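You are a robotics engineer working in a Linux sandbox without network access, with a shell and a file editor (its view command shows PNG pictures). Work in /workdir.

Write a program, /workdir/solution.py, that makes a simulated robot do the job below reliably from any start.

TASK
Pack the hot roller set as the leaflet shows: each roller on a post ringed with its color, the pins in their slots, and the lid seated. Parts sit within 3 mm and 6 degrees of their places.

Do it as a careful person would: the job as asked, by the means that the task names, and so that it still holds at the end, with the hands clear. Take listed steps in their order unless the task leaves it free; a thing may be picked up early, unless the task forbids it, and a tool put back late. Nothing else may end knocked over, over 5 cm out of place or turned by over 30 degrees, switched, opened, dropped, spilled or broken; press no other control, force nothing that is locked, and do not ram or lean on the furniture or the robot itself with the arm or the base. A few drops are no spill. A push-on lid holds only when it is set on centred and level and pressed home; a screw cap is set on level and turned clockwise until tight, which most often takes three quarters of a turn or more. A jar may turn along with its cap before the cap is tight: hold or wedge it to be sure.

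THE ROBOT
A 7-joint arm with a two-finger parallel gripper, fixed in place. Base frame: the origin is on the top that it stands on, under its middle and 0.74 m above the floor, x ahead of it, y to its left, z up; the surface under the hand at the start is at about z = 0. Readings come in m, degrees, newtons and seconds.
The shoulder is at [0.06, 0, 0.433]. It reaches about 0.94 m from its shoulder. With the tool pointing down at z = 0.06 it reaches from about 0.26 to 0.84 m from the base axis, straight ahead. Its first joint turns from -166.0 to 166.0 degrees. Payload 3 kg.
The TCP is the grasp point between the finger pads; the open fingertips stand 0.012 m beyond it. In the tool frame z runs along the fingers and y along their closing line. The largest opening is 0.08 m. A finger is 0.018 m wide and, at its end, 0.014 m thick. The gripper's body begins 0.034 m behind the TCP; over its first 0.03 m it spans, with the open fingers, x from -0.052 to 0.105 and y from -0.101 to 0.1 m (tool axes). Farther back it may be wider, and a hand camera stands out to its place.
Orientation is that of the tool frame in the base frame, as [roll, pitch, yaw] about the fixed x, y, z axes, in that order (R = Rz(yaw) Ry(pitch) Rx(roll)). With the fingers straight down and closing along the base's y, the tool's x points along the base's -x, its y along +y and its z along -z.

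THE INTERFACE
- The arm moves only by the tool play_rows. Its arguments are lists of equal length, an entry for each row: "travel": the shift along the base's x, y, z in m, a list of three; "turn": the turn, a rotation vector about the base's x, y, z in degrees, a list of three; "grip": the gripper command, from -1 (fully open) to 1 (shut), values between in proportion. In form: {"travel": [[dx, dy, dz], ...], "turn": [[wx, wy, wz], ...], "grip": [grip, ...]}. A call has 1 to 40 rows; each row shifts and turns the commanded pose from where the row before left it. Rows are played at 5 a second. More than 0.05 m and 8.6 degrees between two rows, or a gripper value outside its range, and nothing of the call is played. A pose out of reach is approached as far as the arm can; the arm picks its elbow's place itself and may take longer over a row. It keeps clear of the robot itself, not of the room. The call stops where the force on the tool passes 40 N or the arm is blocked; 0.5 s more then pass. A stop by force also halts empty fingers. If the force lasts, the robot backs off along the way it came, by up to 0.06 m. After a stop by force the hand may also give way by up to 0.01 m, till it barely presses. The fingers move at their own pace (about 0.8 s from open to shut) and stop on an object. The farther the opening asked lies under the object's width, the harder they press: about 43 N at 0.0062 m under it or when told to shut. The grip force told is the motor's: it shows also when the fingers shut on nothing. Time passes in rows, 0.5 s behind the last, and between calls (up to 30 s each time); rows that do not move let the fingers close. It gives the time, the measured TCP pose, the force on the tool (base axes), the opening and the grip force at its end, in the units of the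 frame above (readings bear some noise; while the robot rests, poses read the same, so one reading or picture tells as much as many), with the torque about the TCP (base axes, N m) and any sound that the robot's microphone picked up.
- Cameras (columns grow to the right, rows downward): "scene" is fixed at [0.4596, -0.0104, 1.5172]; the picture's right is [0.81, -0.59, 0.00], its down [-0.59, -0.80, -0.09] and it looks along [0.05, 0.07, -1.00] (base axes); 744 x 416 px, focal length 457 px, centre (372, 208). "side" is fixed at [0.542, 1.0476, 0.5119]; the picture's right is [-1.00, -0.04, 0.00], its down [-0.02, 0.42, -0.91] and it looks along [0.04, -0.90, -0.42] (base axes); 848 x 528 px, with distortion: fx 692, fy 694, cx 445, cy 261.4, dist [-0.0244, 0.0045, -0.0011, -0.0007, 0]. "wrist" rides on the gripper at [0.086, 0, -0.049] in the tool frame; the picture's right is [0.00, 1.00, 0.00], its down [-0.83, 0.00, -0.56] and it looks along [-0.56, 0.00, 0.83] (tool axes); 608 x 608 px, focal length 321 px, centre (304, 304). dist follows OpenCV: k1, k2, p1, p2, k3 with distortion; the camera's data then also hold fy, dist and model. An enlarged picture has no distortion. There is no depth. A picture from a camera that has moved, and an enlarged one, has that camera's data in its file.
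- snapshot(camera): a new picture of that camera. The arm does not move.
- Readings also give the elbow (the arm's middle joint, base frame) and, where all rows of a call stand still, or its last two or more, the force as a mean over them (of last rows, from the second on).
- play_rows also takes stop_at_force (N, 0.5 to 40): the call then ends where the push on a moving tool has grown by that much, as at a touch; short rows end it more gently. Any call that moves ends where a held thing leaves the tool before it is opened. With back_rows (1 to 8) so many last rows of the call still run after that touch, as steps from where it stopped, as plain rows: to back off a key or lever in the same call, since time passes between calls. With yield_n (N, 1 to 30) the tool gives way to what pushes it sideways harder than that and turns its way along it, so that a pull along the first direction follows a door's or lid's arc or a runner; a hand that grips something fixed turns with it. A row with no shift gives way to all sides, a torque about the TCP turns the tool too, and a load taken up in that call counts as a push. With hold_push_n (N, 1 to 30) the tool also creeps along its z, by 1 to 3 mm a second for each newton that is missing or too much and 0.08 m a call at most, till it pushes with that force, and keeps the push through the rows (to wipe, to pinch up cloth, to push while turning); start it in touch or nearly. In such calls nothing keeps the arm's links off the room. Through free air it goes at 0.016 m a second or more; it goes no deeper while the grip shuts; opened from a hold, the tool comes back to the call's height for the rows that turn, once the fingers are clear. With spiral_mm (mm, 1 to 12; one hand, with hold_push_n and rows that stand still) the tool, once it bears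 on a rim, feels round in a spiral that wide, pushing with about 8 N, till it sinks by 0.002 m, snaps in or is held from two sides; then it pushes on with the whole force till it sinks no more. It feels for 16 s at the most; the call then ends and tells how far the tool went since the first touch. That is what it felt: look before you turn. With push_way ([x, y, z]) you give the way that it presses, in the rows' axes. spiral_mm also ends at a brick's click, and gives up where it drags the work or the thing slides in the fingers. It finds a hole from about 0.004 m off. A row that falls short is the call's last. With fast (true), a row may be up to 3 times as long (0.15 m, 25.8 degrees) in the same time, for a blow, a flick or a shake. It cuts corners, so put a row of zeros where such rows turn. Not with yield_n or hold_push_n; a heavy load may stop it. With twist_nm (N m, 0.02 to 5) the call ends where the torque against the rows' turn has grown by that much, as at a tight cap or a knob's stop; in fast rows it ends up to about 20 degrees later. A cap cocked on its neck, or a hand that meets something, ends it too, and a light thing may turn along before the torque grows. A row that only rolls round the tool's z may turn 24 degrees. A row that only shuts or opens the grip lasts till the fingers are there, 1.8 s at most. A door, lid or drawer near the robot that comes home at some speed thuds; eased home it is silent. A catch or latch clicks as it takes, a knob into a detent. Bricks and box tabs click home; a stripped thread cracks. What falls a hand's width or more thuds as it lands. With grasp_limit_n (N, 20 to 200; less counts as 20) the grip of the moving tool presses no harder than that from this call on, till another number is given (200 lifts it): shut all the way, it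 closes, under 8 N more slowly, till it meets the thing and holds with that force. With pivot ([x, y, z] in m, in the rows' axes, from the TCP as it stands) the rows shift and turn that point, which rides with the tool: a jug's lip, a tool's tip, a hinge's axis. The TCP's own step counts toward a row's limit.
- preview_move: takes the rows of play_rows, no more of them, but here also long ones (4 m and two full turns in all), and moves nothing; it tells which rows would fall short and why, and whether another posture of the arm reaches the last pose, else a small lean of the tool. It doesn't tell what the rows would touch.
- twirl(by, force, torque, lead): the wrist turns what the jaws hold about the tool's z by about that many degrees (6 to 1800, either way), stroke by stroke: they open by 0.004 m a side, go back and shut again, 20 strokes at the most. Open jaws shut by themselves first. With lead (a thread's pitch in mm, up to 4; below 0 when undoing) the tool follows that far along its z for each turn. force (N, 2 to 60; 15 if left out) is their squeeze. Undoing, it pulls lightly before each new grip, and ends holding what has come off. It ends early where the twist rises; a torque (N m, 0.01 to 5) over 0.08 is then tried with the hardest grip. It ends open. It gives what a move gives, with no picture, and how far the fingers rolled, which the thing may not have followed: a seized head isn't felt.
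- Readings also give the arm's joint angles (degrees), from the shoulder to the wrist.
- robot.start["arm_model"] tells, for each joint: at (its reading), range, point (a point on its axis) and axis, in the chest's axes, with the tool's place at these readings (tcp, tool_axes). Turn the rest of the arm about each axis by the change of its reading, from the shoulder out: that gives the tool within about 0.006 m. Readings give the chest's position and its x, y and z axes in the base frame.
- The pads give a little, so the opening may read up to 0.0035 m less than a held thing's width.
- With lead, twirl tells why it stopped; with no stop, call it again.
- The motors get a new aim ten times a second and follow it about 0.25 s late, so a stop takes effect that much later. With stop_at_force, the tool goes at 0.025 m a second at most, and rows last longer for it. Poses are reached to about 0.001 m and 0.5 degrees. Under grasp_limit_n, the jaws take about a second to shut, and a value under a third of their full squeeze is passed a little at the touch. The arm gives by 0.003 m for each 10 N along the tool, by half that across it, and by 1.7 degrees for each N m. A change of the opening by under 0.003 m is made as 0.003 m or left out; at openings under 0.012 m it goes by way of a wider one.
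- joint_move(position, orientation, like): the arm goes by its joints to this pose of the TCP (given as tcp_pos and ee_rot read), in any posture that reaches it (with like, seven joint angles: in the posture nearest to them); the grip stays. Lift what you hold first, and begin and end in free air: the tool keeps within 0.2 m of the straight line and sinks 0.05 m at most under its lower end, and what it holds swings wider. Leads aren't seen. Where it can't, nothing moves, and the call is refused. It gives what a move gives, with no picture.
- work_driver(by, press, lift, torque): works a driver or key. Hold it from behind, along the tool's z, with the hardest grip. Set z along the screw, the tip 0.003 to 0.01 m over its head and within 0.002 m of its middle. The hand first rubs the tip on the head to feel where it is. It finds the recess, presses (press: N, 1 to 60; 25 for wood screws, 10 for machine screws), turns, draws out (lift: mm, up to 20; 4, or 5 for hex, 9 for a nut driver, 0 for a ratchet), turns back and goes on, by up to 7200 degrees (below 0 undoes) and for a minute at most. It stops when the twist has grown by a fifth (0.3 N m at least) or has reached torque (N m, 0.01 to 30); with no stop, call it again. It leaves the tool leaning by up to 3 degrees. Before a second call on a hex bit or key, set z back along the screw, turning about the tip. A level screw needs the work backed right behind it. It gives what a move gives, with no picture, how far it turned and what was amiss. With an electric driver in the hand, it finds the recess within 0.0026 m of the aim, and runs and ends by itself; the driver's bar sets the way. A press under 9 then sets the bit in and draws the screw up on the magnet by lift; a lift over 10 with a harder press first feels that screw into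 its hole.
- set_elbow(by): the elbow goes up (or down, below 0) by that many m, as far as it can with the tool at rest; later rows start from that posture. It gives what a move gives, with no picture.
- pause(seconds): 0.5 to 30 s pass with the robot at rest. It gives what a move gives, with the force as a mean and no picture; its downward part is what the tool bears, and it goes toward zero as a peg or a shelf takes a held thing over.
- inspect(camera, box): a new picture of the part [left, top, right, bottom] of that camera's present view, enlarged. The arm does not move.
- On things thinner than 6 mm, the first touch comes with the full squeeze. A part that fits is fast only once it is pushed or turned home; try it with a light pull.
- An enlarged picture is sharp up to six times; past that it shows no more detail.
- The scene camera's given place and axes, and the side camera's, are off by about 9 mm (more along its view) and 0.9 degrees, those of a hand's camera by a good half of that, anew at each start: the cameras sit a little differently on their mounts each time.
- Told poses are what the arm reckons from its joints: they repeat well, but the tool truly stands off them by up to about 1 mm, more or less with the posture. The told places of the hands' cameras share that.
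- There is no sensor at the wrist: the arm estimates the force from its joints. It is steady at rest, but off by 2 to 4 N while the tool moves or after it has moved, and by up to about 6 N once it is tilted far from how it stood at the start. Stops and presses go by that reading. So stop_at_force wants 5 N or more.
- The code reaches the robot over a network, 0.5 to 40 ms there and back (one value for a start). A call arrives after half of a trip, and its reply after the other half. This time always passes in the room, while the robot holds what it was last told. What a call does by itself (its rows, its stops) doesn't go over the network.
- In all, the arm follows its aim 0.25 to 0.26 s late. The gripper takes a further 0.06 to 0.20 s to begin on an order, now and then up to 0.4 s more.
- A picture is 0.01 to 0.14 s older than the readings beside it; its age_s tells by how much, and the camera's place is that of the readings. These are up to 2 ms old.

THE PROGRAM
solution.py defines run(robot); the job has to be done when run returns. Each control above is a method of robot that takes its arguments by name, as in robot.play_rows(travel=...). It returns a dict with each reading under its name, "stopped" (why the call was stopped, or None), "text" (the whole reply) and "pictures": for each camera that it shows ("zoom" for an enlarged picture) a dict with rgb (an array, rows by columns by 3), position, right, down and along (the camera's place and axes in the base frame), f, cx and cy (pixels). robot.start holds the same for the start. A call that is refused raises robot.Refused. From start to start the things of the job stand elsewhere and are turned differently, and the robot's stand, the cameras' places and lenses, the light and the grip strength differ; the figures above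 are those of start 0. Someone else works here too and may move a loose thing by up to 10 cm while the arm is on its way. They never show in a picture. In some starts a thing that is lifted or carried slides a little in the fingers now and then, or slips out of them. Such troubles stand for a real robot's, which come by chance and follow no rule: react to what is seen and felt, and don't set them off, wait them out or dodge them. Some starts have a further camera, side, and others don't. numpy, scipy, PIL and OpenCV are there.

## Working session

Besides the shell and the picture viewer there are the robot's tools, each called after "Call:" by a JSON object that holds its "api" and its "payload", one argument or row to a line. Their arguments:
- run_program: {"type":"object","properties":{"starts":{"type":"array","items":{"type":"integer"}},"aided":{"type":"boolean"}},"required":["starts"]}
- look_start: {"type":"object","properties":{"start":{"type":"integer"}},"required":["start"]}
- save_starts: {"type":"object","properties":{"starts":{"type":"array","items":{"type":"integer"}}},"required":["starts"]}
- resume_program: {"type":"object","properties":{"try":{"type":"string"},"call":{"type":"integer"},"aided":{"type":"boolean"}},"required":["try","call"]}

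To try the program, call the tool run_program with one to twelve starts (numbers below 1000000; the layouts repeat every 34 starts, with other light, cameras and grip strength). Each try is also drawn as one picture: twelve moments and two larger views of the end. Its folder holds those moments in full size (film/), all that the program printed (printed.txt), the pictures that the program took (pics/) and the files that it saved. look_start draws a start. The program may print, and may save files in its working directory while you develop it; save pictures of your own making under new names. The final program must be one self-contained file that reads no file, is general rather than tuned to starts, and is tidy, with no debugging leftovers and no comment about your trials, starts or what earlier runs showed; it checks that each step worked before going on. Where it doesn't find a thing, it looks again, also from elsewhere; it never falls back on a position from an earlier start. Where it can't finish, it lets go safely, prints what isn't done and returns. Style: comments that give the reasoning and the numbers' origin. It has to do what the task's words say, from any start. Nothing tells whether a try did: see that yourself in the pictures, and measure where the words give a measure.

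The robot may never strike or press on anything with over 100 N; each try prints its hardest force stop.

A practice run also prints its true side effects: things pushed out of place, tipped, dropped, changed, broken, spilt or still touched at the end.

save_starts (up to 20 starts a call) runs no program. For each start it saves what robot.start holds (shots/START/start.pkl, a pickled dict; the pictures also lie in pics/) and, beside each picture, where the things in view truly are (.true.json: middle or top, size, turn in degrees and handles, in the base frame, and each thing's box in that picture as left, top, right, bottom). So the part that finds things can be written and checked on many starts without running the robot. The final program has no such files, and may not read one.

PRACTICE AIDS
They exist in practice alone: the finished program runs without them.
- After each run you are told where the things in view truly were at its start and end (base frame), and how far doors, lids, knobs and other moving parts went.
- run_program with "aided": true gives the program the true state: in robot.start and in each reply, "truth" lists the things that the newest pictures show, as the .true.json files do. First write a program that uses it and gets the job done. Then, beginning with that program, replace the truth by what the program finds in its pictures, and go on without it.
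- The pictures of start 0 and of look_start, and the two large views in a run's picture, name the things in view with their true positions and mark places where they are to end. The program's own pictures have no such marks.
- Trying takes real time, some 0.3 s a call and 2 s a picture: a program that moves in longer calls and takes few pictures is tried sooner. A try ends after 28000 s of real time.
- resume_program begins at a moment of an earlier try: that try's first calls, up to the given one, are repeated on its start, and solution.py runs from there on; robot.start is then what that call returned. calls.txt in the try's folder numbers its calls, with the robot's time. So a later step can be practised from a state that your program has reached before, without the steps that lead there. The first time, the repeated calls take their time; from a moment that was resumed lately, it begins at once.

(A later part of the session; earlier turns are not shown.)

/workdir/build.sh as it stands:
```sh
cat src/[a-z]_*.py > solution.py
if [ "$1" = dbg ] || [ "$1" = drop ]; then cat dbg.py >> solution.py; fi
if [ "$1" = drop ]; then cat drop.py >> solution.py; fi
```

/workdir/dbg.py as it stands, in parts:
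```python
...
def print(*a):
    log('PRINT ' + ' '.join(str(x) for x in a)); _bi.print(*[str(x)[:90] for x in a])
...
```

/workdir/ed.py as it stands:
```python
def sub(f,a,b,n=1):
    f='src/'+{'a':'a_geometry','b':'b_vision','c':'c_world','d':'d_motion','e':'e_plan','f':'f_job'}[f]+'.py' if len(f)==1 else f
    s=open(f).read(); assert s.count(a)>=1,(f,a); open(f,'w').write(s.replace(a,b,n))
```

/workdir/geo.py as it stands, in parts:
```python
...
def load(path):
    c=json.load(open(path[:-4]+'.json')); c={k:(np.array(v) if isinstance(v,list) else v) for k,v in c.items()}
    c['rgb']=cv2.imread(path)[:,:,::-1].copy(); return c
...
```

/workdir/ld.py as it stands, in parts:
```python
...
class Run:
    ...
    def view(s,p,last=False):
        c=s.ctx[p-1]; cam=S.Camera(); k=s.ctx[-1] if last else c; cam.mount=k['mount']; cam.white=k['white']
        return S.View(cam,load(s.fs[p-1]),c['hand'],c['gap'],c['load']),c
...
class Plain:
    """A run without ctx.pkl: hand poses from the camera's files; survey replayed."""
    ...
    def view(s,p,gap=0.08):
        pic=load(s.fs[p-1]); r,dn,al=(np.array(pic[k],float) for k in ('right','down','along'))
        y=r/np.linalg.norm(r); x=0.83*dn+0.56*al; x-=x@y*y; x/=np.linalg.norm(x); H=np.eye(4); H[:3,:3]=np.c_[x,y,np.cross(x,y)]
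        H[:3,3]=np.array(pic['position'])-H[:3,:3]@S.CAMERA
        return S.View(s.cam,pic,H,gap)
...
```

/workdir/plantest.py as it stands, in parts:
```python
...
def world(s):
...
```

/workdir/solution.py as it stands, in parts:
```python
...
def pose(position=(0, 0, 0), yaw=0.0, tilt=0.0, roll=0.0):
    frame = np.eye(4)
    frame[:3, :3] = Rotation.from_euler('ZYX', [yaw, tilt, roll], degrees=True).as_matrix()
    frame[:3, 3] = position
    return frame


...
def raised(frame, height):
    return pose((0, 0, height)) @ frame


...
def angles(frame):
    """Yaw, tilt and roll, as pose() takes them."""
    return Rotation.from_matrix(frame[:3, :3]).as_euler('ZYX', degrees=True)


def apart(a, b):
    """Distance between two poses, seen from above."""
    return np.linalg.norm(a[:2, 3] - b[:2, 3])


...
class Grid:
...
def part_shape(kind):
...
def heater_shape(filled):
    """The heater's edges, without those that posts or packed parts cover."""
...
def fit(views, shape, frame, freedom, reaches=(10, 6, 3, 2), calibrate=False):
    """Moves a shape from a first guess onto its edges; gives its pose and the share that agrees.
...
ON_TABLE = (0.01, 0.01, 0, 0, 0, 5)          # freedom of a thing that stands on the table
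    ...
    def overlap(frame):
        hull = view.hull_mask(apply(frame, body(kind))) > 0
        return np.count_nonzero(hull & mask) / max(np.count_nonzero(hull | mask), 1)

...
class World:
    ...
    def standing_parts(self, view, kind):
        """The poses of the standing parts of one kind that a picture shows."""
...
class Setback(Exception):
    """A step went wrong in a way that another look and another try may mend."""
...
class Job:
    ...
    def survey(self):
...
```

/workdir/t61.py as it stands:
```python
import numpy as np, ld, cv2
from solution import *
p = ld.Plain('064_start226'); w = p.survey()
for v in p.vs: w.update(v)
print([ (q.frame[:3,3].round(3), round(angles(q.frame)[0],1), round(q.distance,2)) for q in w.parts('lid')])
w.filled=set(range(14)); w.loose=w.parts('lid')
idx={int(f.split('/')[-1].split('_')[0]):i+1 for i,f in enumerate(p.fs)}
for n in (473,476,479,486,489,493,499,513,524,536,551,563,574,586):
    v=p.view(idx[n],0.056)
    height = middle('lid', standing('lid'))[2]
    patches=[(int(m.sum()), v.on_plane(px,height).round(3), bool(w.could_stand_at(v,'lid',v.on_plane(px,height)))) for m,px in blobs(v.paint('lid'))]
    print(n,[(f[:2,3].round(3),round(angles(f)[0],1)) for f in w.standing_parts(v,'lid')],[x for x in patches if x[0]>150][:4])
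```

```bash
cd /workdir && cat > t66.py <<'E'
import numpy as np, ld, json
from solution import *
def show(tag,p,h,share): print(tag,'mount', (p.cam.mount[:3]*1000).round(1), np.degrees(p.cam.mount[3:]).round(2), 'share', round(share,3), 'heater', h[:2,3].round(4), angles(h)[0].round(2))
p = ld.Plain('064_start226'); w = p.survey(); m0=p.cam.mount.copy()
print([json.load(open(f[:-3]+'json'))['age_s'] for f in p.fs[7:11]])
idx={int(f.split('/')[-1].split('_')[0]):i+1 for i,f in enumerate(p.fs)}
for k in range(4):
    p.cam.mount=m0.copy(); vs=[v for i,v in enumerate(p.cv) if i!=k]
    h,share=fit(vs,heater_shape(set()),w.heater,ON_TABLE,reaches=(14,10,7,5,3,2,2),calibrate=True); show(f'without {k}',p,h,share)
    print('     lid', [ (f[:2,3].round(3).tolist(),round(s,2)) for n in (473,486,551) for f,s in [fit([p.view(idx[n],0.056)], part_shape('lid'), pose((0.273,0.789,0),169), ON_TABLE, reaches=(12, 8, 5, 3, 2))]])
p.cam.mount=m0.copy()
for n in (473,486,489,499,513,536,551):
    f,s=fit([p.view(idx[n],0.056)], part_shape('lid'), pose((0.273,0.789,0),169), (0.01,0.01,0.003,0,0,5), reaches=(12, 8, 5, 3, 2)); print(n,f[:3,3].round(4),angles(f)[0].round(1),round(s,2))
E
python3 t66.py; sed -n 20,48p runs/064_start226/calls.txt | tr '\n' ';'
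```

```text
[0.027, 0.028, 0.032, 0.042]
without 0 mount [-0.1  6.4 10.4] [ 0.39 -0.49 -0.13] share 0.866 heater [0.1811 0.3636] -30.34
     lid [([0.273, 0.79], np.float64(0.26)), ([0.273, 0.789], np.float64(0.34)), ([0.276, 0.79], np.float64(0.44))]
without 1 mount [1.1 4.4 9.6] [ 0.19 -1.09  1.14] share 0.978 heater [0.1818 0.3637] -31.74
     lid [([0.273, 0.789], np.float64(0.25)), ([0.273, 0.791], np.float64(0.35)), ([0.273, 0.792], np.float64(0.46))]
without 2 mount [0.3 6.5 9.8] [ 0.35 -0.98  0.78] share 0.836 heater [0.181  0.3626] -31.36
     lid [([0.273, 0.79], np.float64(0.27)), ([0.272, 0.789], np.float64(0.36)), ([0.273, 0.79], np.float64(0.46))]
without 3 mount [-1.2  6.1  9. ] [ 0.51  0.08 -0.29] share 0.976 heater [0.1805 0.3626] -29.91
     lid [([0.272, 0.789], np.float64(0.28)), ([0.273, 0.79], np.float64(0.35)), ([0.272, 0.791], np.float64(0.41))]
473 [ 0.273   0.7911 -0.0029] 169.4 0.82
486 [ 0.2727  0.789  -0.0037] 169.3 0.93
489 [ 0.2731  0.7889 -0.0035] 169.3 0.99
499 [ 0.2737  0.7923 -0.0036] 169.9 0.88
513 [ 0.2719  0.7894 -0.0041] 169.4 0.94
536 [ 0.2732  0.7923 -0.0029] 169.7 0.87
551 [ 0.272   0.7894 -0.0043] 169.5 0.97
20 17.4 s play_rows;21 18.4 s set_elbow;22 18.5 s snapshot;23 18.6 s preview_move;24 20.5 s play_rows;25 21.6 s set_elbow;26 21.6 s snapshot;27 22.9 s preview_move;28 29.1 s play_rows;29 29.1 s snapshot;30 29.2 s preview_move;31 33.0 s play_rows;32 33.0 s snapshot;33 33.1 s preview_move;34 36.2 s play_rows;35 37.5 s set_elbow;36 37.5 s snapshot;37 37.6 s preview_move;38 41.6 s play_rows;39 43.3 s set_elbow;40 43.3 s snapshot;41 45.7 s preview_move;42 51.0 s play_rows;43 52.2 s set_elbow;44 52.2 s snapshot;45 52.5 s preview_move;46 54.0 s play_rows;47 58.8 s joint_move;48 64.0 s preview_move;
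```

```bash
cd /workdir && PYTHONPATH=/workdir python3 - <<'E'
from ed import sub
sub('b', """    frame, share = fit([view], part_shape(kind), guess, ON_TABLE, reaches=(12, 8, 5, 3, 2)
                       if kind == 'lid' else (5, 3, 2))
    # A pin may lean, and a glint may take the colour out of one of its faces.
    least_overlap, least_share = (0.55, 0.35) if kind == 'pin' else (0.6, 0.5)
    return frame if overlap(frame) > least_overlap and share > least_share else None
""", """    # A pin may lean, and a glint may take the colour out of one of its faces.
    least_overlap, least_share = (0.55, 0.35) if kind == 'pin' else (0.6, 0.5)
    # The lid is so wide that its rim misses the model if the camera's height is off by 3 mm.
    for freedom in (ON_TABLE, NEAR_TABLE) if kind == 'lid' else (ON_TABLE,):
        frame, share = fit([view], part_shape(kind), guess, freedom,
                           reaches=(12, 8, 5, 3, 2) if kind == 'lid' else (5, 3, 2))
        rise = frame[2, 3] - guess[2, 3]
        if overlap(frame) > least_overlap and share > least_share and abs(rise) < 0.007:
            return raised(frame, -rise)
    return None
""")
sub('b', """ANYHOW = (""", """NEAR_TABLE = (0.01, 0.01, 0.003, 0, 0, 5)
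ANYHOW = (""")
sub('f', """        world.heater, share = fit(views, heater_shape(world.filled), world.heater, ON_TABLE,
                                  reaches=(40, 30, 22, 14, 10, 7, 5, 3, 2, 2), calibrate=True)
        if share < 0.75:
            raise Setback('the pictures of the heater do not agree')
""", """        shape = heater_shape(world.filled)
        world.heater, _ = fit(views, shape, world.heater, ON_TABLE,
                              reaches=(40, 30, 22, 14, 10, 7, 5, 3, 2, 2), calibrate=True)
        # The arm's own error changes with its posture, so the views may differ by some millimetres.
        for view in views:
            frame, share = fit([view], shape, world.heater, ON_TABLE, reaches=(6, 3, 2))
            if share < 0.7 or apart(frame, world.heater) > 0.0035:
                raise Setback('the pictures of the heater do not agree')
""")
E
sh build.sh; awk 'length>100' solution.py; python3 t61.py | cut -c1-70; cat > t67.py <<'E'
# does the per-view check still reject a wrong mount?
import numpy as np, ld
from solution import *
for run in ('064_start218','064_start226','029_start180'):
    p = ld.Plain(run); w = p.survey(); m0=p.cam.mount.copy(); out=[]
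    for off in ([0]*6,[.005,0,0,0,0,0],[0,.005,0,0,0,0],[0,0,.01,0,0,0],[0,0,0,.03,0,0],[0,0,0,0,.03,0],[0.02,0,0,0,0,0]):
        p.cam.mount=m0+off; ok=True
        for v in p.cv:
            f,s=fit([v],heater_shape(set()),w.heater,ON_TABLE,reaches=(6,3,2)); ok&=not(s<.7 or apart(f,w.heater)>.0035)
        out.append(bool(ok))
    print(run,out)
E
python3 t67.py
```

```text
[(array([0.273, 0.78 , 0.   ]), np.float64(169.5), np.float64(0.72))]
473 [(array([0.273, 0.791]), np.float64(169.4))] [(8435, array([0.273,
476 [(array([0.272, 0.79 ]), np.float64(169.5))] [(3564, array([0.273,
479 [(array([0.276, 0.789]), np.float64(169.1))] [(1336, array([0.272,
486 [(array([0.273, 0.789]), np.float64(169.3))] [(6122, array([0.273,
489 [(array([0.273, 0.789]), np.float64(169.3))] [(270, array([0.167, 
493 [(array([0.273, 0.79 ]), np.float64(169.8))] [(275, array([0.163, 
499 [(array([0.274, 0.792]), np.float64(169.9))] [(10394, array([0.273
513 [(array([0.272, 0.789]), np.float64(169.4))] [(5257, array([0.273,
524 [(array([0.273, 0.791]), np.float64(169.3))] [(8706, array([0.273,
536 [(array([0.273, 0.792]), np.float64(169.7))] [(12407, array([0.272
551 [(array([0.272, 0.789]), np.float64(169.5))] [(5072, array([0.273,
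563 [(array([0.273, 0.789]), np.float64(169.4))] [(6476, array([0.274,
574 [(array([0.274, 0.792]), np.float64(169.8))] [(10394, array([0.272
586 [(array([0.271, 0.789]), np.float64(170.7))] [(15469, array([0.271
064_start218 [True, False, False, False, False, False, False]
064_start226 [True, False, False, False, False, False, False]
029_start180 [True, False, False, False, False, False, False]
```

```bash
cd /workdir && cat > t68.py <<'E'
import numpy as np, ld, glob
from multiprocessing import Pool
from solution import *
def one(d):
    p = ld.Plain(d); w = p.survey()
    ok=all(s>=.7 and apart(f,w.heater)<=.0035 for f,s in (fit([v],heater_shape(set()),w.heater,ON_TABLE,reaches=(6,3,2)) for v in p.cv))
    lids=np.array([f[:2,3] for v in p.vs+p.cv for f in w.standing_parts(v,'lid')]).reshape(-1,2)
    return d[5:], ok, len(lids), round(1000*float(cdist(lids,lids).max(initial=0)),1)
if __name__=='__main__':
    ds=[d for r in ('029','037','038','047','049','064') for d in sorted(glob.glob(f'runs/{r}_start*'))]
    with Pool(2) as pool: res=pool.map(one,ds)
    print(len(res),'calibration accepted',sum(r[1] for r in res),'no lid seen',[r[0] for r in res if not r[2]],'widest spread',sorted(res,key=lambda r:-r[3])[:4])
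E
OMP_NUM_THREADS=1 python3 t68.py; sh build.sh; cp solution.py cand_065.py
```

```text
51 calibration accepted 51 no lid seen [] widest spread [('064_start227', True, 4, 19.6), ('064_start226', True, 3, 9.5), ('049_start215', True, 5, 6.2), ('064_start228', True, 4, 5.9)]
```

Call:
{"api": "run_program", "payload": {
  "starts": [230,231,232,233,234,235,236,237,238,239,240,241]
}}

```text
start 230: the program ran to its end; ended at 556 s after 376 calls; force stops 0; side effects: none; picture: runs/065_start230/film.png
truly, at the start (base frame, m): roller heater middle [0.336, -0.056, 0.046], turned 41.0 degrees; jumbo roller middle [0.7, -0.218, 0.031], turned -121.0 degrees; jumbo roller middle [0.687, -0.089, 0.031], turned 65.0 degrees; jumbo roller middle [0.87, -0.192, 0.031], turned 135.0 degrees; jumbo roller middle [0.826, -0.136, 0.031], turned -130.0 degrees; large roller middle [0.523, -0.052, 0.031], turned 159.0 degrees; large roller middle [0.43, -0.164, 0.031], turned -143.0 degrees; large roller middle [0.547, -0.134, 0.031], turned 107.0 degrees; small roller middle [0.468, -0.241, 0.031], turned -122.0 degrees; small roller middle [0.61, -0.406, 0.031], turned 15.0 degrees; roller pin middle [0.229, 0.039, 0.035], turned -22.0 degrees; roller pin middle [0.24, 0.067, 0.035], turned -22.0 degrees; roller pin middle [0.252, 0.094, 0.035], turned -22.0 degrees; roller pin middle [0.262, 0.119, 0.035], turned -22.0 degrees; roller pin middle [0.273, 0.147, 0.035], turned -22.0 degrees; roller lid middle [0.252, 0.384, 0.051], turned -126.0 degrees
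truly, at the end (base frame, m): roller heater middle [0.336, -0.056, 0.046], turned 41.0 degrees; jumbo roller middle [0.274, -0.068, 0.077], turned -124.0 degrees; jumbo roller middle [0.233, -0.104, 0.077], turned 32.0 degrees; jumbo roller middle [0.357, 0.004, 0.077], turned 12.0 degrees; jumbo roller middle [0.315, -0.032, 0.077], turned 151.0 degrees; large roller middle [0.344, -0.095, 0.077], turned -114.0 degrees; large roller middle [0.309, -0.127, 0.077], turned -146.0 degrees; large roller middle [0.273, -0.157, 0.077], turned 118.0 degrees; small roller middle [0.408, -0.04, 0.077], turned -93.0 degrees; small roller middle [0.377, -0.066, 0.077], turned 41.0 degrees; roller pin middle [0.388, 0.055, 0.08], turned 41.0 degrees; roller pin middle [0.42, 0.019, 0.08], turned 41.0 degrees; roller pin middle [0.406, 0.036, 0.08], turned 41.0 degrees; roller pin middle [0.436, 0.002, 0.08], turned 41.0 degrees; roller pin middle [0.453, -0.018, 0.08], turned 41.0 degrees; roller lid middle [0.336, -0.057, 0.09], turned -139.0 degrees
Done: all rollers and pins are packed and the lid is seated.

start 231: the program ran to its end; ended at 585 s after 394 calls; force stops 0; side effects: none; picture: runs/065_start231/film.png
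truly, at the start (base frame, m): roller heater middle [0.295, 0.427, 0.046], turned -172.0 degrees; jumbo roller middle [0.21, 0.129, 0.031], turned -139.0 degrees; jumbo roller middle [0.359, 0.254, 0.031], turned 84.0 degrees; jumbo roller middle [0.514, -0.047, 0.031], turned -62.0 degrees; jumbo roller middle [0.357, 0.181, 0.031], turned 90.0 degrees; large roller middle [0.352, -0.033, 0.031], turned -59.0 degrees; large roller middle [0.456, 0.16, 0.031], turned -89.0 degrees; large roller middle [0.418, 0.029, 0.031], turned 23.0 degrees; small roller middle [0.095, 0.31, 0.031], turned -166.0 degrees; small roller middle [0.446, 0.252, 0.031], turned 86.0 degrees; roller pin middle [0.289, 0.581, 0.035], turned -79.0 degrees; roller pin middle [0.319, 0.587, 0.035], turned -79.0 degrees; roller pin middle [0.348, 0.593, 0.035], turned -79.0 degrees; roller pin middle [0.374, 0.598, 0.035], turned -79.0 degrees; roller pin middle [0.404, 0.604, 0.035], turned -79.0 degrees; roller lid middle [0.387, 0.783, 0.051], turned 149.0 degrees
truly, at the end (base frame, m): roller heater middle [0.295, 0.427, 0.046], turned -172.0 degrees; jumbo roller middle [0.409, 0.412, 0.077], turned -86.0 degrees; jumbo roller middle [0.355, 0.403, 0.077], turned 76.0 degrees; jumbo roller middle [0.3, 0.396, 0.077], turned -23.0 degrees; jumbo roller middle [0.245, 0.387, 0.077], turned 98.0 degrees; large roller middle [0.31, 0.465, 0.077], turned -7.0 degrees; large roller middle [0.356, 0.472, 0.077], turned -96.0 degrees; large roller middle [0.403, 0.478, 0.077], turned 31.0 degrees; small roller middle [0.226, 0.452, 0.077], turned -22.0 degrees; small roller middle [0.266, 0.458, 0.077], turned 94.0 degrees; roller pin middle [0.176, 0.458, 0.08], turned -172.0 degrees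; roller pin middle [0.179, 0.435, 0.08], turned -172.0 degrees; roller pin middle [0.19, 0.362, 0.08], turned -172.0 degrees; roller pin middle [0.184, 0.411, 0.08], turned -172.0 degrees; roller pin middle [0.186, 0.388, 0.08], turned -172.0 degrees; roller lid middle [0.296, 0.428, 0.09], turned -172.0 degrees
Done: all rollers and pins are packed and the lid is seated.

start 232: the program ran to its end; ended at 615 s after 403 calls; force stops 0; side effects: none; picture: runs/065_start232/film.png
truly, at the start (base frame, m): roller heater middle [0.271, 0.303, 0.046], turned -94.0 degrees; jumbo roller middle [0.471, 0.075, 0.031], turned -174.0 degrees; jumbo roller middle [0.275, -0.078, 0.031], turned -158.0 degrees; jumbo roller middle [0.309, -0.216, 0.031], turned 92.0 degrees; jumbo roller middle [0.414, 0.162, 0.031], turned -82.0 degrees; large roller middle [0.183, 0.082, 0.031], turned 62.0 degrees; large roller middle [0.427, -0.099, 0.031], turned -26.0 degrees; large roller middle [0.439, 0.324, 0.031], turned 107.0 degrees; small roller middle [0.272, 0.024, 0.031], turned -35.0 degrees; small roller middle [0.334, -0.048, 0.031], turned -26.0 degrees; roller pin middle [0.192, 0.543, 0.035], turned -97.0 degrees; roller pin middle [0.222, 0.539, 0.035], turned -97.0 degrees; roller pin middle [0.252, 0.535, 0.035], turned -97.0 degrees; roller pin middle [0.278, 0.532, 0.035], turned -97.0 degrees; roller pin middle [0.308, 0.529, 0.035], turned -97.0 degrees; roller lid middle [0.366, 0.699, 0.051], turned -173.0 degrees
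truly, at the end (base frame, m): roller heater middle [0.271, 0.303, 0.046], turned -94.0 degrees; jumbo roller middle [0.31, 0.412, 0.077], turned -118.0 degrees; jumbo roller middle [0.302, 0.302, 0.077], turned -72.0 degrees; jumbo roller middle [0.306, 0.356, 0.077], turned 178.0 degrees; jumbo roller middle [0.298, 0.246, 0.077], turned -56.0 degrees; large roller middle [0.243, 0.42, 0.077], turned 148.0 degrees; large roller middle [0.24, 0.373, 0.077], turned 90.0 degrees; large roller middle [0.237, 0.326, 0.077], turned 163.0 degrees; small roller middle [0.234, 0.281, 0.077], turned 5.0 degrees; small roller middle [0.231, 0.241, 0.077], turned 13.0 degrees; roller pin middle [0.262, 0.191, 0.08], turned -94.0 degrees; roller pin middle [0.311, 0.187, 0.08], turned 86.0 degrees; roller pin middle [0.286, 0.189, 0.08], turned -94.0 degrees; roller pin middle [0.214, 0.194, 0.08], turned -94.0 degrees; roller pin middle [0.24, 0.193, 0.08], turned -94.0 degrees; roller lid middle [0.27, 0.304, 0.09], turned -94.0 degrees
Setback: the lid slipped out of the fingers.
Done: all rollers and pins are packed and the lid is seated.

start 233: the program ran to its end; ended at 694 s after 410 calls; force stops 0; side effects: none; picture: runs/065_start233/film.png
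truly, at the start (base frame, m): roller heater middle [0.121, 0.374, 0.046], turned -3.0 degrees; jumbo roller middle [0.214, 0.211, 0.031], turned -28.0 degrees; jumbo roller middle [0.452, 0.218, 0.031], turned -54.0 degrees; jumbo roller middle [0.412, 0.093, 0.031], turned 87.0 degrees; jumbo roller middle [0.294, 0.088, 0.031], turned 93.0 degrees; large roller middle [0.368, -0.084, 0.031], turned 93.0 degrees; large roller middle [0.201, -0.186, 0.031], turned -171.0 degrees; large roller middle [0.374, -0.167, 0.031], turned -169.0 degrees; small roller middle [0.456, 0.007, 0.031], turned 65.0 degrees; small roller middle [0.314, -0.062, 0.031], turned -44.0 degrees; roller pin middle [0.35, 0.486, 0.035], turned -51.0 degrees; roller pin middle [0.374, 0.505, 0.035], turned -51.0 degrees; roller pin middle [0.397, 0.524, 0.035], turned -51.0 degrees; roller pin middle [0.418, 0.541, 0.035], turned -51.0 degrees; roller pin middle [0.441, 0.56, 0.035], turned -51.0 degrees; roller lid middle [0.315, 0.721, 0.051], turned 2.0 degrees
truly, at the end (base frame, m): roller heater middle [0.121, 0.374, 0.046], turned -3.0 degrees; jumbo roller middle [0.014, 0.411, 0.077], turned 58.0 degrees; jumbo roller middle [0.124, 0.406, 0.077], turned 32.0 degrees; jumbo roller middle [0.069, 0.409, 0.077], turned -171.0 degrees; jumbo roller middle [0.178, 0.403, 0.077], turned 135.0 degrees; large roller middle [0.052, 0.343, 0.077], turned 120.0 degrees; large roller middle [0.006, 0.345, 0.077], turned -8.0 degrees; large roller middle [0.1, 0.34, 0.077], turned -127.0 degrees; small roller middle [0.144, 0.337, 0.077], turned -164.0 degrees; small roller middle [0.185, 0.336, 0.077], turned 87.0 degrees; roller pin middle [0.235, 0.37, 0.08], turned 177.0 degrees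; roller pin middle [0.234, 0.345, 0.08], turned 177.0 degrees; roller pin middle [0.232, 0.321, 0.08], turned 177.0 degrees; roller pin middle [0.235, 0.393, 0.08], turned 177.0 degrees; roller pin middle [0.237, 0.417, 0.08], turned 177.0 degrees; roller lid middle [0.122, 0.375, 0.09], turned 177.0 degrees
Done: all rollers and pins are packed and the lid is seated.

start 234: the program ran to its end; ended at 624 s after 413 calls; force stops 0; side effects: none; picture: runs/065_start234/film.png
truly, at the start (base frame, m): roller heater middle [0.372, 0.096, 0.046], turned 116.0 degrees; jumbo roller middle [0.46, -0.161, 0.031], turned -37.0 degrees; jumbo roller middle [0.21, -0.045, 0.031], turned -89.0 degrees; jumbo roller middle [0.215, -0.391, 0.031], turned 34.0 degrees; jumbo roller middle [0.359, -0.142, 0.031], turned 35.0 degrees; large roller middle [0.133, -0.429, 0.031], turned 5.0 degrees; large roller middle [0.272, -0.205, 0.031], turned 42.0 degrees; large roller middle [0.062, -0.272, 0.031], turned -65.0 degrees; small roller middle [0.207, -0.306, 0.031], turned -145.0 degrees; small roller middle [0.102, -0.313, 0.031], turned -38.0 degrees; roller pin middle [0.559, 0.163, 0.035], turned -139.0 degrees; roller pin middle [0.578, 0.14, 0.035], turned -139.0 degrees; roller pin middle [0.598, 0.117, 0.035], turned -139.0 degrees; roller pin middle [0.615, 0.097, 0.035], turned -139.0 degrees; roller pin middle [0.635, 0.074, 0.035], turned -139.0 degrees; roller lid middle [0.753, 0.278, 0.051], turned 76.0 degrees
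truly, at the end (base frame, m): roller heater middle [0.372, 0.096, 0.046], turned 116.0 degrees; jumbo roller middle [0.343, 0.083, 0.077], turned 49.0 degrees; jumbo roller middle [0.319, 0.132, 0.077], turned -33.0 degrees; jumbo roller middle [0.366, 0.033, 0.077], turned 148.0 degrees; jumbo roller middle [0.391, -0.017, 0.077], turned 16.0 degrees; large roller middle [0.432, 0.051, 0.077], turned 121.0 degrees; large roller middle [0.412, 0.093, 0.077], turned 38.0 degrees; large roller middle [0.452, 0.008, 0.077], turned -25.0 degrees; small roller middle [0.393, 0.132, 0.077], turned -16.0 degrees; small roller middle [0.376, 0.17, 0.077], turned 107.0 degrees; roller pin middle [0.279, 0.178, 0.08], turned -64.0 degrees; roller pin middle [0.365, 0.218, 0.08], turned -64.0 degrees; roller pin middle [0.346, 0.209, 0.08], turned -64.0 degrees; roller pin middle [0.324, 0.199, 0.08], turned -64.0 degrees; roller pin middle [0.301, 0.187, 0.08], turned -65.0 degrees; roller lid middle [0.371, 0.097, 0.09], turned 116.0 degrees
Done: all rollers and pins are packed and the lid is seated.

start 235: the program ran to its end; ended at 592 s after 405 calls; force stops 0; side effects: none; picture: runs/065_start235/film.png
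truly, at the start (base frame, m): roller heater middle [0.413, -0.015, 0.046], turned -46.0 degrees; jumbo roller middle [0.71, -0.195, 0.031], turned 60.0 degrees; jumbo roller middle [0.308, -0.109, 0.031], turned 11.0 degrees; jumbo roller middle [0.579, -0.308, 0.031], turned -44.0 degrees; jumbo roller middle [0.744, -0.117, 0.031], turned -60.0 degrees; large roller middle [0.511, 0.091, 0.031], turned -92.0 degrees; large roller middle [0.635, -0.151, 0.031], turned -131.0 degrees; large roller middle [0.782, -0.387, 0.031], turned -125.0 degrees; small roller middle [0.673, -0.082, 0.031], turned 118.0 degrees; small roller middle [0.821, -0.135, 0.031], turned 127.0 degrees; roller pin middle [0.245, 0.128, 0.035], turned -48.0 degrees; roller pin middle [0.267, 0.148, 0.035], turned -48.0 degrees; roller pin middle [0.29, 0.168, 0.035], turned -48.0 degrees; roller pin middle [0.309, 0.186, 0.035], turned -48.0 degrees; roller pin middle [0.332, 0.206, 0.035], turned -48.0 degrees; roller lid middle [0.247, 0.361, 0.051], turned -151.0 degrees
truly, at the end (base frame, m): roller heater middle [0.413, -0.015, 0.046], turned -46.0 degrees; jumbo roller middle [0.399, 0.048, 0.077], turned 75.0 degrees; jumbo roller middle [0.36, 0.087, 0.077], turned 11.0 degrees; jumbo roller middle [0.436, 0.008, 0.077], turned -30.0 degrees; jumbo roller middle [0.474, -0.031, 0.077], turned -76.0 degrees; large roller middle [0.31, 0.043, 0.077], turned -107.0 degrees; large roller middle [0.342, 0.01, 0.077], turned -148.0 degrees; large roller middle [0.375, -0.025, 0.077], turned -21.0 degrees; small roller middle [0.405, -0.056, 0.077], turned 89.0 degrees; small roller middle [0.434, -0.086, 0.077], turned 35.0 degrees; roller pin middle [0.476, -0.112, 0.08], turned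 -46.0 degrees; roller pin middle [0.493, -0.095, 0.08], turned -46.0 degrees; roller pin middle [0.51, -0.078, 0.08], turned -46.0 degrees; roller pin middle [0.527, -0.062, 0.08], turned -46.0 degrees; roller pin middle [0.457, -0.13, 0.08], turned 135.0 degrees; roller lid middle [0.414, -0.013, 0.09], turned 134.0 degrees
Done: all rollers and pins are packed and the lid is seated.

start 236: the program ran to its end; ended at 629 s after 434 calls; force stops 0; side effects: none; picture: runs/065_start236/film.png
truly, at the start (base frame, m): roller heater middle [0.421, -0.106, 0.046], turned 80.0 degrees; jumbo roller middle [-0.017, -0.347, 0.031], turned -71.0 degrees; jumbo roller middle [-0.033, -0.264, 0.031], turned -88.0 degrees; jumbo roller middle [0.111, -0.247, 0.031], turned 42.0 degrees; jumbo roller middle [0.328, -0.325, 0.031], turned 77.0 degrees; large roller middle [0.235, -0.415, 0.031], turned 161.0 degrees; large roller middle [0.255, -0.334, 0.031], turned 10.0 degrees; large roller middle [0.505, -0.383, 0.031], turned -146.0 degrees; small roller middle [0.11, -0.447, 0.031], turned -119.0 degrees; small roller middle [0.34, -0.414, 0.031], turned 147.0 degrees; roller pin middle [0.629, -0.33, 0.035], turned 152.0 degrees; roller pin middle [0.615, -0.357, 0.035], turned 152.0 degrees; roller pin middle [0.601, -0.383, 0.035], turned 152.0 degrees; roller pin middle [0.588, -0.407, 0.035], turned 152.0 degrees; roller pin middle [0.574, -0.433, 0.035], turned 152.0 degrees; roller lid middle [0.827, -0.3, 0.051], turned 111.0 degrees
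truly, at the end (base frame, m): roller heater middle [0.421, -0.106, 0.046], turned 80.0 degrees; jumbo roller middle [0.39, -0.101, 0.077], turned 39.0 degrees; jumbo roller middle [0.38, -0.155, 0.077], turned 37.0 degrees; jumbo roller middle [0.37, -0.209, 0.077], turned 92.0 degrees; jumbo roller middle [0.399, -0.047, 0.077], turned 140.0 degrees; large roller middle [0.435, -0.224, 0.077], turned 166.0 degrees; large roller middle [0.443, -0.178, 0.077], turned -14.0 degrees; large roller middle [0.452, -0.132, 0.077], turned 158.0 degrees; small roller middle [0.46, -0.089, 0.077], turned -10.0 degrees; small roller middle [0.467, -0.049, 0.077], turned -134.0 degrees; roller pin middle [0.395, 0.013, 0.08], turned -100.0 degrees; roller pin middle [0.419, 0.009, 0.08], turned -100.0 degrees; roller pin middle [0.44, 0.005, 0.08], turned -100.0 degrees; roller pin middle [0.466, 0.001, 0.08], turned -100.0 degrees; roller pin middle [0.49, -0.004, 0.08], turned -100.0 degrees; roller lid middle [0.422, -0.107, 0.09], turned -100.0 degrees
Setback: a pin is not to be seen.
Done: all rollers and pins are packed and the lid is seated.

start 237: the program ran to its end; ended at 620 s after 395 calls; force stops 0; side effects: none; picture: runs/065_start237/film.png
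truly, at the start (base frame, m): roller heater middle [0.514, 0.26, 0.046], turned -33.0 degrees; jumbo roller middle [0.31, 0.201, 0.031], turned -56.0 degrees; jumbo roller middle [0.382, -0.081, 0.031], turned 71.0 degrees; jumbo roller middle [0.461, 0.024, 0.031], turned -155.0 degrees; jumbo roller middle [0.284, 0.003, 0.031], turned -58.0 degrees; large roller middle [0.612, 0.024, 0.031], turned 121.0 degrees; large roller middle [0.503, -0.156, 0.031], turned 143.0 degrees; large roller middle [0.263, 0.143, 0.031], turned -52.0 degrees; small roller middle [0.719, 0.152, 0.031], turned -7.0 degrees; small roller middle [0.477, -0.084, 0.031], turned 93.0 degrees; roller pin middle [0.673, 0.377, 0.035], turned -143.0 degrees; roller pin middle [0.691, 0.353, 0.035], turned -143.0 degrees; roller pin middle [0.709, 0.329, 0.035], turned -143.0 degrees; roller pin middle [0.724, 0.307, 0.035], turned -143.0 degrees; roller pin middle [0.742, 0.283, 0.035], turned -143.0 degrees; roller lid middle [0.766, 0.514, 0.051], turned -29.0 degrees
truly, at the end (base frame, m): roller heater middle [0.514, 0.26, 0.046], turned -33.0 degrees; jumbo roller middle [0.439, 0.348, 0.077], turned -14.0 degrees; jumbo roller middle [0.531, 0.287, 0.077], turned 84.0 degrees; jumbo roller middle [0.578, 0.257, 0.077], turned -173.0 degrees; jumbo roller middle [0.485, 0.317, 0.077], turned -16.0 degrees; large roller middle [0.399, 0.293, 0.077], turned -137.0 degrees; large roller middle [0.438, 0.268, 0.077], turned 139.0 degrees; large roller middle [0.478, 0.242, 0.077], turned -71.0 degrees; small roller middle [0.515, 0.217, 0.077], turned -41.0 degrees; small roller middle [0.549, 0.195, 0.077], turned -166.0 degrees; roller pin middle [0.595, 0.177, 0.08], turned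 147.0 degrees; roller pin middle [0.583, 0.159, 0.08], turned 147.0 degrees; roller pin middle [0.621, 0.218, 0.08], turned -33.0 degrees; roller pin middle [0.608, 0.198, 0.08], turned -33.0 degrees; roller pin middle [0.634, 0.237, 0.08], turned 147.0 degrees; roller lid middle [0.513, 0.26, 0.09], turned -33.0 degrees
Done: all rollers and pins are packed and the lid is seated.

start 238: the program ran to its end; ended at 599 s after 390 calls; force stops 0; side effects: none; picture: runs/065_start238/film.png
truly, at the start (base frame, m): roller heater middle [0.527, 0.205, 0.046], turned 138.0 degrees; jumbo roller middle [0.533, -0.122, 0.031], turned -173.0 degrees; jumbo roller middle [0.678, -0.003, 0.031], turned 80.0 degrees; jumbo roller middle [0.577, -0.043, 0.031], turned -25.0 degrees; jumbo roller middle [0.393, -0.036, 0.031], turned -174.0 degrees; large roller middle [0.501, -0.294, 0.031], turned -152.0 degrees; large roller middle [0.195, -0.226, 0.031], turned 10.0 degrees; large roller middle [0.23, -0.022, 0.031], turned -23.0 degrees; small roller middle [0.271, 0.096, 0.031], turned 64.0 degrees; small roller middle [0.37, -0.336, 0.031], turned 129.0 degrees; roller pin middle [0.67, 0.357, 0.035], turned -160.0 degrees; roller pin middle [0.68, 0.329, 0.035], turned -160.0 degrees; roller pin middle [0.689, 0.304, 0.035], turned -160.0 degrees; roller pin middle [0.7, 0.276, 0.035], turned -160.0 degrees; roller lid middle [0.817, 0.433, 0.051], turned 134.0 degrees; roller set leaflet middle [0.796, -0.101, 0.133], turned -136.0 degrees
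truly, at the end (base frame, m): roller heater middle [0.528, 0.205, 0.046], turned 138.0 degrees; jumbo roller middle [0.588, 0.108, 0.077], turned -169.0 degrees; jumbo roller middle [0.465, 0.217, 0.077], turned 128.0 degrees; jumbo roller middle [0.506, 0.181, 0.077], turned -37.0 degrees; jumbo roller middle [0.547, 0.145, 0.077], turned 174.0 degrees; large roller middle [0.601, 0.186, 0.077], turned -148.0 degrees; large roller middle [0.566, 0.218, 0.077], turned 133.0 degrees; large roller middle [0.636, 0.156, 0.077], turned -34.0 degrees; small roller middle [0.502, 0.274, 0.077], turned 112.0 degrees; small roller middle [0.532, 0.247, 0.077], turned 149.0 degrees; roller pin middle [0.46, 0.299, 0.08], turned -42.0 degrees; roller pin middle [0.475, 0.316, 0.08], turned -42.0 degrees; roller pin middle [0.428, 0.263, 0.08], turned -42.0 degrees; roller pin middle [0.444, 0.28, 0.08], turned -42.0 degrees; roller pin middle [0.413, 0.244, 0.08], turned -42.0 degrees; roller lid middle [0.528, 0.205, 0.09], turned 138.0 degrees
Done: all rollers and pins are packed and the lid is seated.

start 239: the program ran to its end; ended at 600 s after 383 calls; force stops 0; side effects: none; picture: runs/065_start239/film.png
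truly, at the start (base frame, m): roller heater middle [0.173, 0.376, 0.046], turned -16.0 degrees; jumbo roller middle [0.216, -0.134, 0.031], turned 2.0 degrees; jumbo roller middle [0.407, 0.306, 0.031], turned -171.0 degrees; jumbo roller middle [0.288, 0.002, 0.031], turned 146.0 degrees; jumbo roller middle [0.433, -0.062, 0.031], turned 144.0 degrees; large roller middle [0.19, 0.107, 0.031], turned 39.0 degrees; large roller middle [0.35, 0.09, 0.031], turned -168.0 degrees; large roller middle [0.433, 0.388, 0.031], turned 4.0 degrees; small roller middle [0.302, 0.143, 0.031], turned -113.0 degrees; small roller middle [0.375, 0.161, 0.031], turned -25.0 degrees; roller pin middle [0.279, 0.545, 0.035], turned -75.0 degrees; roller pin middle [0.308, 0.553, 0.035], turned -75.0 degrees; roller pin middle [0.337, 0.561, 0.035], turned -75.0 degrees; roller pin middle [0.363, 0.568, 0.035], turned -75.0 degrees; roller pin middle [0.392, 0.576, 0.035], turned -75.0 degrees; roller lid middle [0.333, 0.721, 0.051], turned -171.0 degrees
truly, at the end (base frame, m): roller heater middle [0.173, 0.376, 0.046], turned -16.0 degrees; jumbo roller middle [0.129, 0.421, 0.077], turned 135.0 degrees; jumbo roller middle [0.181, 0.406, 0.077], turned -112.0 degrees; jumbo roller middle [0.234, 0.391, 0.077], turned -155.0 degrees; jumbo roller middle [0.076, 0.436, 0.077], turned -112.0 degrees; large roller middle [0.054, 0.373, 0.077], turned -142.0 degrees; large roller middle [0.099, 0.36, 0.077], turned 176.0 degrees; large roller middle [0.144, 0.347, 0.077], turned -27.0 degrees; small roller middle [0.226, 0.323, 0.077], turned -25.0 degrees; small roller middle [0.186, 0.335, 0.077], turned 63.0 degrees; roller pin middle [0.268, 0.299, 0.08], turned -16.0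 degrees; roller pin middle [0.274, 0.32, 0.08], turned -16.0 degrees; roller pin middle [0.281, 0.343, 0.08], turned -16.0 degrees; roller pin middle [0.294, 0.389, 0.08], turned -16.0 degrees; roller pin middle [0.288, 0.366, 0.08], turned -16.0 degrees; roller lid middle [0.172, 0.375, 0.09], turned -16.0 degrees
Done: all rollers and pins are packed and the lid is seated.

start 240: the program ran to its end; ended at 439 s after 321 calls; force stops 0; side effects: none; picture: runs/065_start240/film.png
truly, at the start (base frame, m): roller heater middle [0.272, 0.189, 0.046], turned -94.0 degrees; jumbo roller middle [0.167, -0.252, 0.031], turned -147.0 degrees; jumbo roller middle [0.329, -0.335, 0.031], turned 145.0 degrees; jumbo roller middle [0.354, -0.047, 0.031], turned -169.0 degrees; jumbo roller middle [0.449, 0.07, 0.031], turned -179.0 degrees; large roller middle [0.371, -0.14, 0.031], turned 111.0 degrees; large roller middle [0.446, -0.023, 0.031], turned -68.0 degrees; large roller middle [0.127, 0.247, 0.031], turned -125.0 degrees; small roller middle [0.435, -0.169, 0.031], turned 90.0 degrees; small roller middle [0.485, -0.232, 0.031], turned 112.0 degrees; roller pin middle [0.289, 0.426, 0.035], turned -97.0 degrees; roller pin middle [0.319, 0.422, 0.035], turned -97.0 degrees; roller pin middle [0.349, 0.419, 0.035], turned -97.0 degrees; roller pin middle [0.375, 0.415, 0.035], turned -97.0 degrees; roller pin middle [0.405, 0.412, 0.035], turned -97.0 degrees; roller lid middle [0.401, 0.638, 0.051], turned 125.0 degrees
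truly, at the end (base frame, m): roller heater middle [0.26, 0.201, 0.046], turned -84.0 degrees; jumbo roller middle [0.28, 0.313, 0.077], turned -22.0 degrees; jumbo roller middle [0.286, 0.259, 0.077], turned -101.0 degrees; jumbo roller middle [0.292, 0.204, 0.077], turned -119.0 degrees; jumbo roller middle [0.297, 0.15, 0.077], turned -143.0 degrees; large roller middle [0.218, 0.264, 0.077], turned -124.0 degrees; large roller middle [0.223, 0.218, 0.077], turned -47.0 degrees; large roller middle [0.127, 0.247, 0.031], turned -125.0 degrees; small roller middle [0.435, -0.169, 0.031], turned 90.0 degrees; small roller middle [0.485, -0.232, 0.031], turned 112.0 degrees; roller pin middle [0.289, 0.426, 0.035], turned -97.0 degrees; roller pin middle [0.319, 0.422, 0.035], turned -97.0 degrees; roller pin middle [0.349, 0.419, 0.035], turned -97.0 degrees; roller pin middle [0.375, 0.415, 0.035], turned -97.0 degrees; roller pin middle [0.405, 0.412, 0.035], turned -97.0 degrees; roller lid middle [0.401, 0.638, 0.051], turned 125.0 degrees
Setback: the jumbo roller came up with the open fingers.
Setback: the jumbo roller came up with the open fingers.
Setback: the jumbo roller came up with the open fingers.
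Setback: the jumbo roller came up with the open fingers.
Setback: the jumbo roller came up with the open fingers.
Setback: the jumbo roller came up with the open fingers.
Setback: no grip leaves room for the large roller.
Setback: no grip leaves room for the large roller.
Setback: no grip leaves room for the large roller.
Setback: no grip leaves room for the large roller.
Setback: no grip leaves room for the large roller.
Setback: no grip leaves room for the large roller.
Setback: no grip leaves room for the large roller.
Setback: no grip leaves room for the large roller.
Setback: no grip leaves room for the large roller.
Setback: no grip leaves room for the large roller.
Setback: no grip leaves room for the large roller.
Setback: no grip leaves room for the large roller.
Not done; still to be packed: 1 x large roller, 2 x small roller, 5 x pin, 1 x lid.

start 241: the program ran to its end; ended at 575 s after 389 calls; force stops 0; side effects: none; picture: runs/065_start241/film.png
truly, at the start (base frame, m): roller heater middle [0.393, 0.244, 0.046], turned 83.0 degrees; jumbo roller middle [0.21, -0.202, 0.031], turned -71.0 degrees; jumbo roller middle [0.252, 0.339, 0.031], turned 156.0 degrees; jumbo roller middle [0.191, 0.266, 0.031], turned 5.0 degrees; jumbo roller middle [0.193, -0.015, 0.031], turned 131.0 degrees; large roller middle [0.271, 0.005, 0.031], turned -131.0 degrees; large roller middle [0.334, -0.09, 0.031], turned -42.0 degrees; large roller middle [0.382, -0.022, 0.031], turned -171.0 degrees; small roller middle [0.14, 0.347, 0.031], turned -140.0 degrees; small roller middle [0.273, -0.108, 0.031], turned 6.0 degrees; roller pin middle [0.31, 0.464, 0.035], turned -87.0 degrees; roller pin middle [0.34, 0.466, 0.035], turned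 -87.0 degrees; roller pin middle [0.37, 0.467, 0.035], turned -87.0 degrees; roller pin middle [0.397, 0.469, 0.035], turned -87.0 degrees; roller pin middle [0.427, 0.471, 0.035], turned -87.0 degrees; roller lid middle [0.313, 0.712, 0.051], turned -70.0 degrees
truly, at the end (base frame, m): roller heater middle [0.393, 0.244, 0.046], turned 83.0 degrees; jumbo roller middle [0.361, 0.247, 0.077], turned 11.0 degrees; jumbo roller middle [0.348, 0.139, 0.077], turned 103.0 degrees; jumbo roller middle [0.368, 0.302, 0.077], turned -16.0 degrees; jumbo roller middle [0.355, 0.193, 0.077], turned 49.0 degrees; large roller middle [0.425, 0.22, 0.077], turned -93.0 degrees; large roller middle [0.414, 0.127, 0.077], turned 71.0 degrees; large roller middle [0.42, 0.173, 0.077], turned -73.0 degrees; small roller middle [0.435, 0.304, 0.077], turned -147.0 degrees; small roller middle [0.431, 0.263, 0.077], turned 90.0 degrees; roller pin middle [0.36, 0.362, 0.08], turned -97.0 degrees; roller pin middle [0.455, 0.35, 0.08], turned -97.0 degrees; roller pin middle [0.429, 0.354, 0.08], turned -97.0 degrees; roller pin middle [0.405, 0.356, 0.08], turned -97.0 degrees; roller pin middle [0.381, 0.359, 0.08], turned -97.0 degrees; roller lid middle [0.393, 0.243, 0.09], turned -97.0 degrees
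Done: all rollers and pins are packed and the lid is seated.
```

```bash
cd /workdir && cp solution.py good_065.py && cmp solution.py runs/065_start240/solution.py; grep -v preview runs/065_start240/calls.txt | awk '$2<300 {printf "%s@%s:%s ", $1,$2, substr($4,1,4)}' | cut -c1-3800; echo; python3 - <<'E'
import json,glob
fs=sorted(glob.glob('/workdir/runs/065_start240/pics/*_wrist.json'),key=lambda s:int(s.split('/')[-1].split('_')[0]))
for f in fs[12:42]:
    d=json.load(open(f)); print(f.split('/')[-1][:3], [round(x,3) for x in d['position']], [round(x,2) for x in d['along']])
E
```

```text
1@1.4:play 3@5.3:play 4@6.3:set_ 5@6.3:snap 7@8.3:play 8@8.3:snap 10@10.3:play 11@10.3:snap 13@12.3:play 14@12.3:snap 16@14.3:play 17@15.4:set_ 18@15.4:snap 20@17.4:play 21@18.4:set_ 22@18.4:snap 24@20.4:play 25@20.4:snap 27@26.5:play 28@26.5:snap 30@30.2:play 31@30.3:snap 33@33.4:play 34@33.5:snap 36@37.2:play 37@37.2:snap 40@46.3:play 42@53.2:play 43@53.2:snap 44@54.2:play 45@55.1:play 46@61.0:play 47@62.5:play 48@64.3:play 49@65.2:play 51@68.0:play 52@68.0:snap 53@69.0:play 54@73.5:play 55@74.2:play 56@75.1:play 57@76.4:play 58@77.8:play 59@77.8:snap 62@83.4:play 64@87.8:play 65@87.8:snap 66@88.7:play 67@89.7:play 68@95.6:play 69@97.0:play 70@99.0:play 71@99.9:play 73@105.2:play 74@105.2:snap 75@106.2:play 76@110.6:play 77@111.3:play 78@112.2:play 79@113.5:play 80@115.1:play 82@116.0:play 83@116.0:snap 84@117.0:play 85@121.5:play 86@122.3:play 87@123.2:play 88@124.2:play 89@125.1:play 90@126.1:play 91@127.0:play 92@128.3:play 93@129.7:play 95@130.6:play 96@130.6:snap 97@131.6:play 98@136.1:play 99@136.8:play 100@138.2:play 101@139.5:play 102@140.5:play 103@141.4:play 104@142.3:play 105@143.7:play 106@145.1:play 108@146.0:play 109@146.0:snap 110@147.0:play 111@151.4:play 112@152.1:play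 113@153.5:play 114@154.8:play 115@155.9:play 116@157.2:play 117@157.9:play 118@159.2:play 119@160.6:play 121@161.6:play 122@161.6:snap 123@162.5:play 124@167.1:play 125@167.8:play 126@169.6:play 127@170.9:play 128@172.0:play 129@173.1:play 130@174.1:play 131@175.4:play 132@176.8:play 134@177.7:play 135@177.7:snap 136@178.7:play 137@183.2:play 138@183.9:play 139@185.7:play 140@186.8:play 141@187.8:play 142@188.8:play 143@189.7:play 144@191.0:play 145@191.9:play 147@192.8:play 148@192.8:snap 149@193.8:play 150@198.3:play 151@199.1:play 152@200.0:play 153@201.3:play 154@202.5:play 155@203.7:play 156@204.7:play 157@206.0:play 158@207.6:play 159@207.6:snap 162@213.1:play 164@216.5:play 165@216.5:snap 166@217.5:play 167@218.4:play 168@224.3:play 169@225.9:play 170@227.8:play 171@228.7:play 173@232.7:play 174@232.7:snap 175@233.7:play 176@238.3:play 177@239.0:play 178@239.9:play 179@241.3:play 180@242.6:play 181@242.6:snap 184@245.9:play 186@251.2:play 187@251.2:snap 188@252.2:play 189@253.1:play 190@259.0:play 191@260.6:play 192@262.5:play 193@263.4:play 195@269.6:play 196@269.6:snap 197@270.6:play 198@275.3:play 199@277.1:play 200@278.4:play 201@279.5:play 202@279.6:snap 205@287.2:play 207@290.7:play 208@290.8:snap 209@291.9:play 210@292.9:play 211@298.8:play 212@299.9:play 

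051 [0.382, 0.03, 0.173] [0.35, 0.21, -0.91]
062 [0.255, 0.068, 0.233] [0.23, 0.34, -0.91]
070 [0.257, 0.067, 0.23] [0.23, 0.34, -0.91]
078 [0.253, -0.293, 0.159] [0.49, -0.28, -0.83]
089 [0.277, 0.159, 0.218] [0.19, 0.53, -0.82]
099 [0.278, 0.16, 0.219] [0.18, 0.53, -0.83]
114 [0.277, 0.159, 0.22] [0.18, 0.53, -0.83]
129 [0.277, 0.16, 0.22] [0.17, 0.54, -0.83]
144 [0.276, 0.163, 0.219] [0.16, 0.53, -0.83]
158 [0.272, 0.166, 0.219] [0.14, 0.54, -0.83]
173 [0.272, 0.167, 0.219] [0.13, 0.54, -0.83]
185 [0.271, 0.17, 0.217] [0.12, 0.56, -0.82]
192 [0.269, -0.072, 0.16] [0.54, 0.15, -0.83]
202 [0.254, 0.124, 0.219] [0.24, 0.51, -0.82]
210 [0.256, 0.125, 0.215] [0.23, 0.51, -0.83]
217 [0.104, -0.193, 0.159] [0.4, -0.39, -0.83]
227 [0.267, 0.228, 0.22] [0.09, 0.56, -0.83]
233 [0.266, 0.228, 0.213] [0.09, 0.56, -0.83]
240 [0.371, -0.043, 0.173] [0.39, 0.1, -0.91]
250 [0.16, 0.172, 0.233] [0.33, 0.24, -0.91]
257 [0.161, 0.173, 0.228] [0.33, 0.24, -0.91]
267 [0.285, -0.141, 0.16] [0.56, 0.0, -0.83]
277 [0.268, 0.194, 0.22] [-0.33, 0.45, -0.83]
284 [0.268, 0.193, 0.214] [-0.33, 0.46, -0.82]
290 [0.123, 0.235, 0.25] [0.14, 0.54, -0.83]
296 [0.121, 0.236, 0.25] [0.15, 0.54, -0.83]
303 [0.123, 0.236, 0.25] [0.15, 0.54, -0.83]
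309 [0.123, 0.235, 0.249] [0.15, 0.54, -0.83]
315 [0.123, 0.235, 0.248] [0.14, 0.54, -0.83]
321 [0.123, 0.235, 0.249] [0.14, 0.54, -0.83]
```

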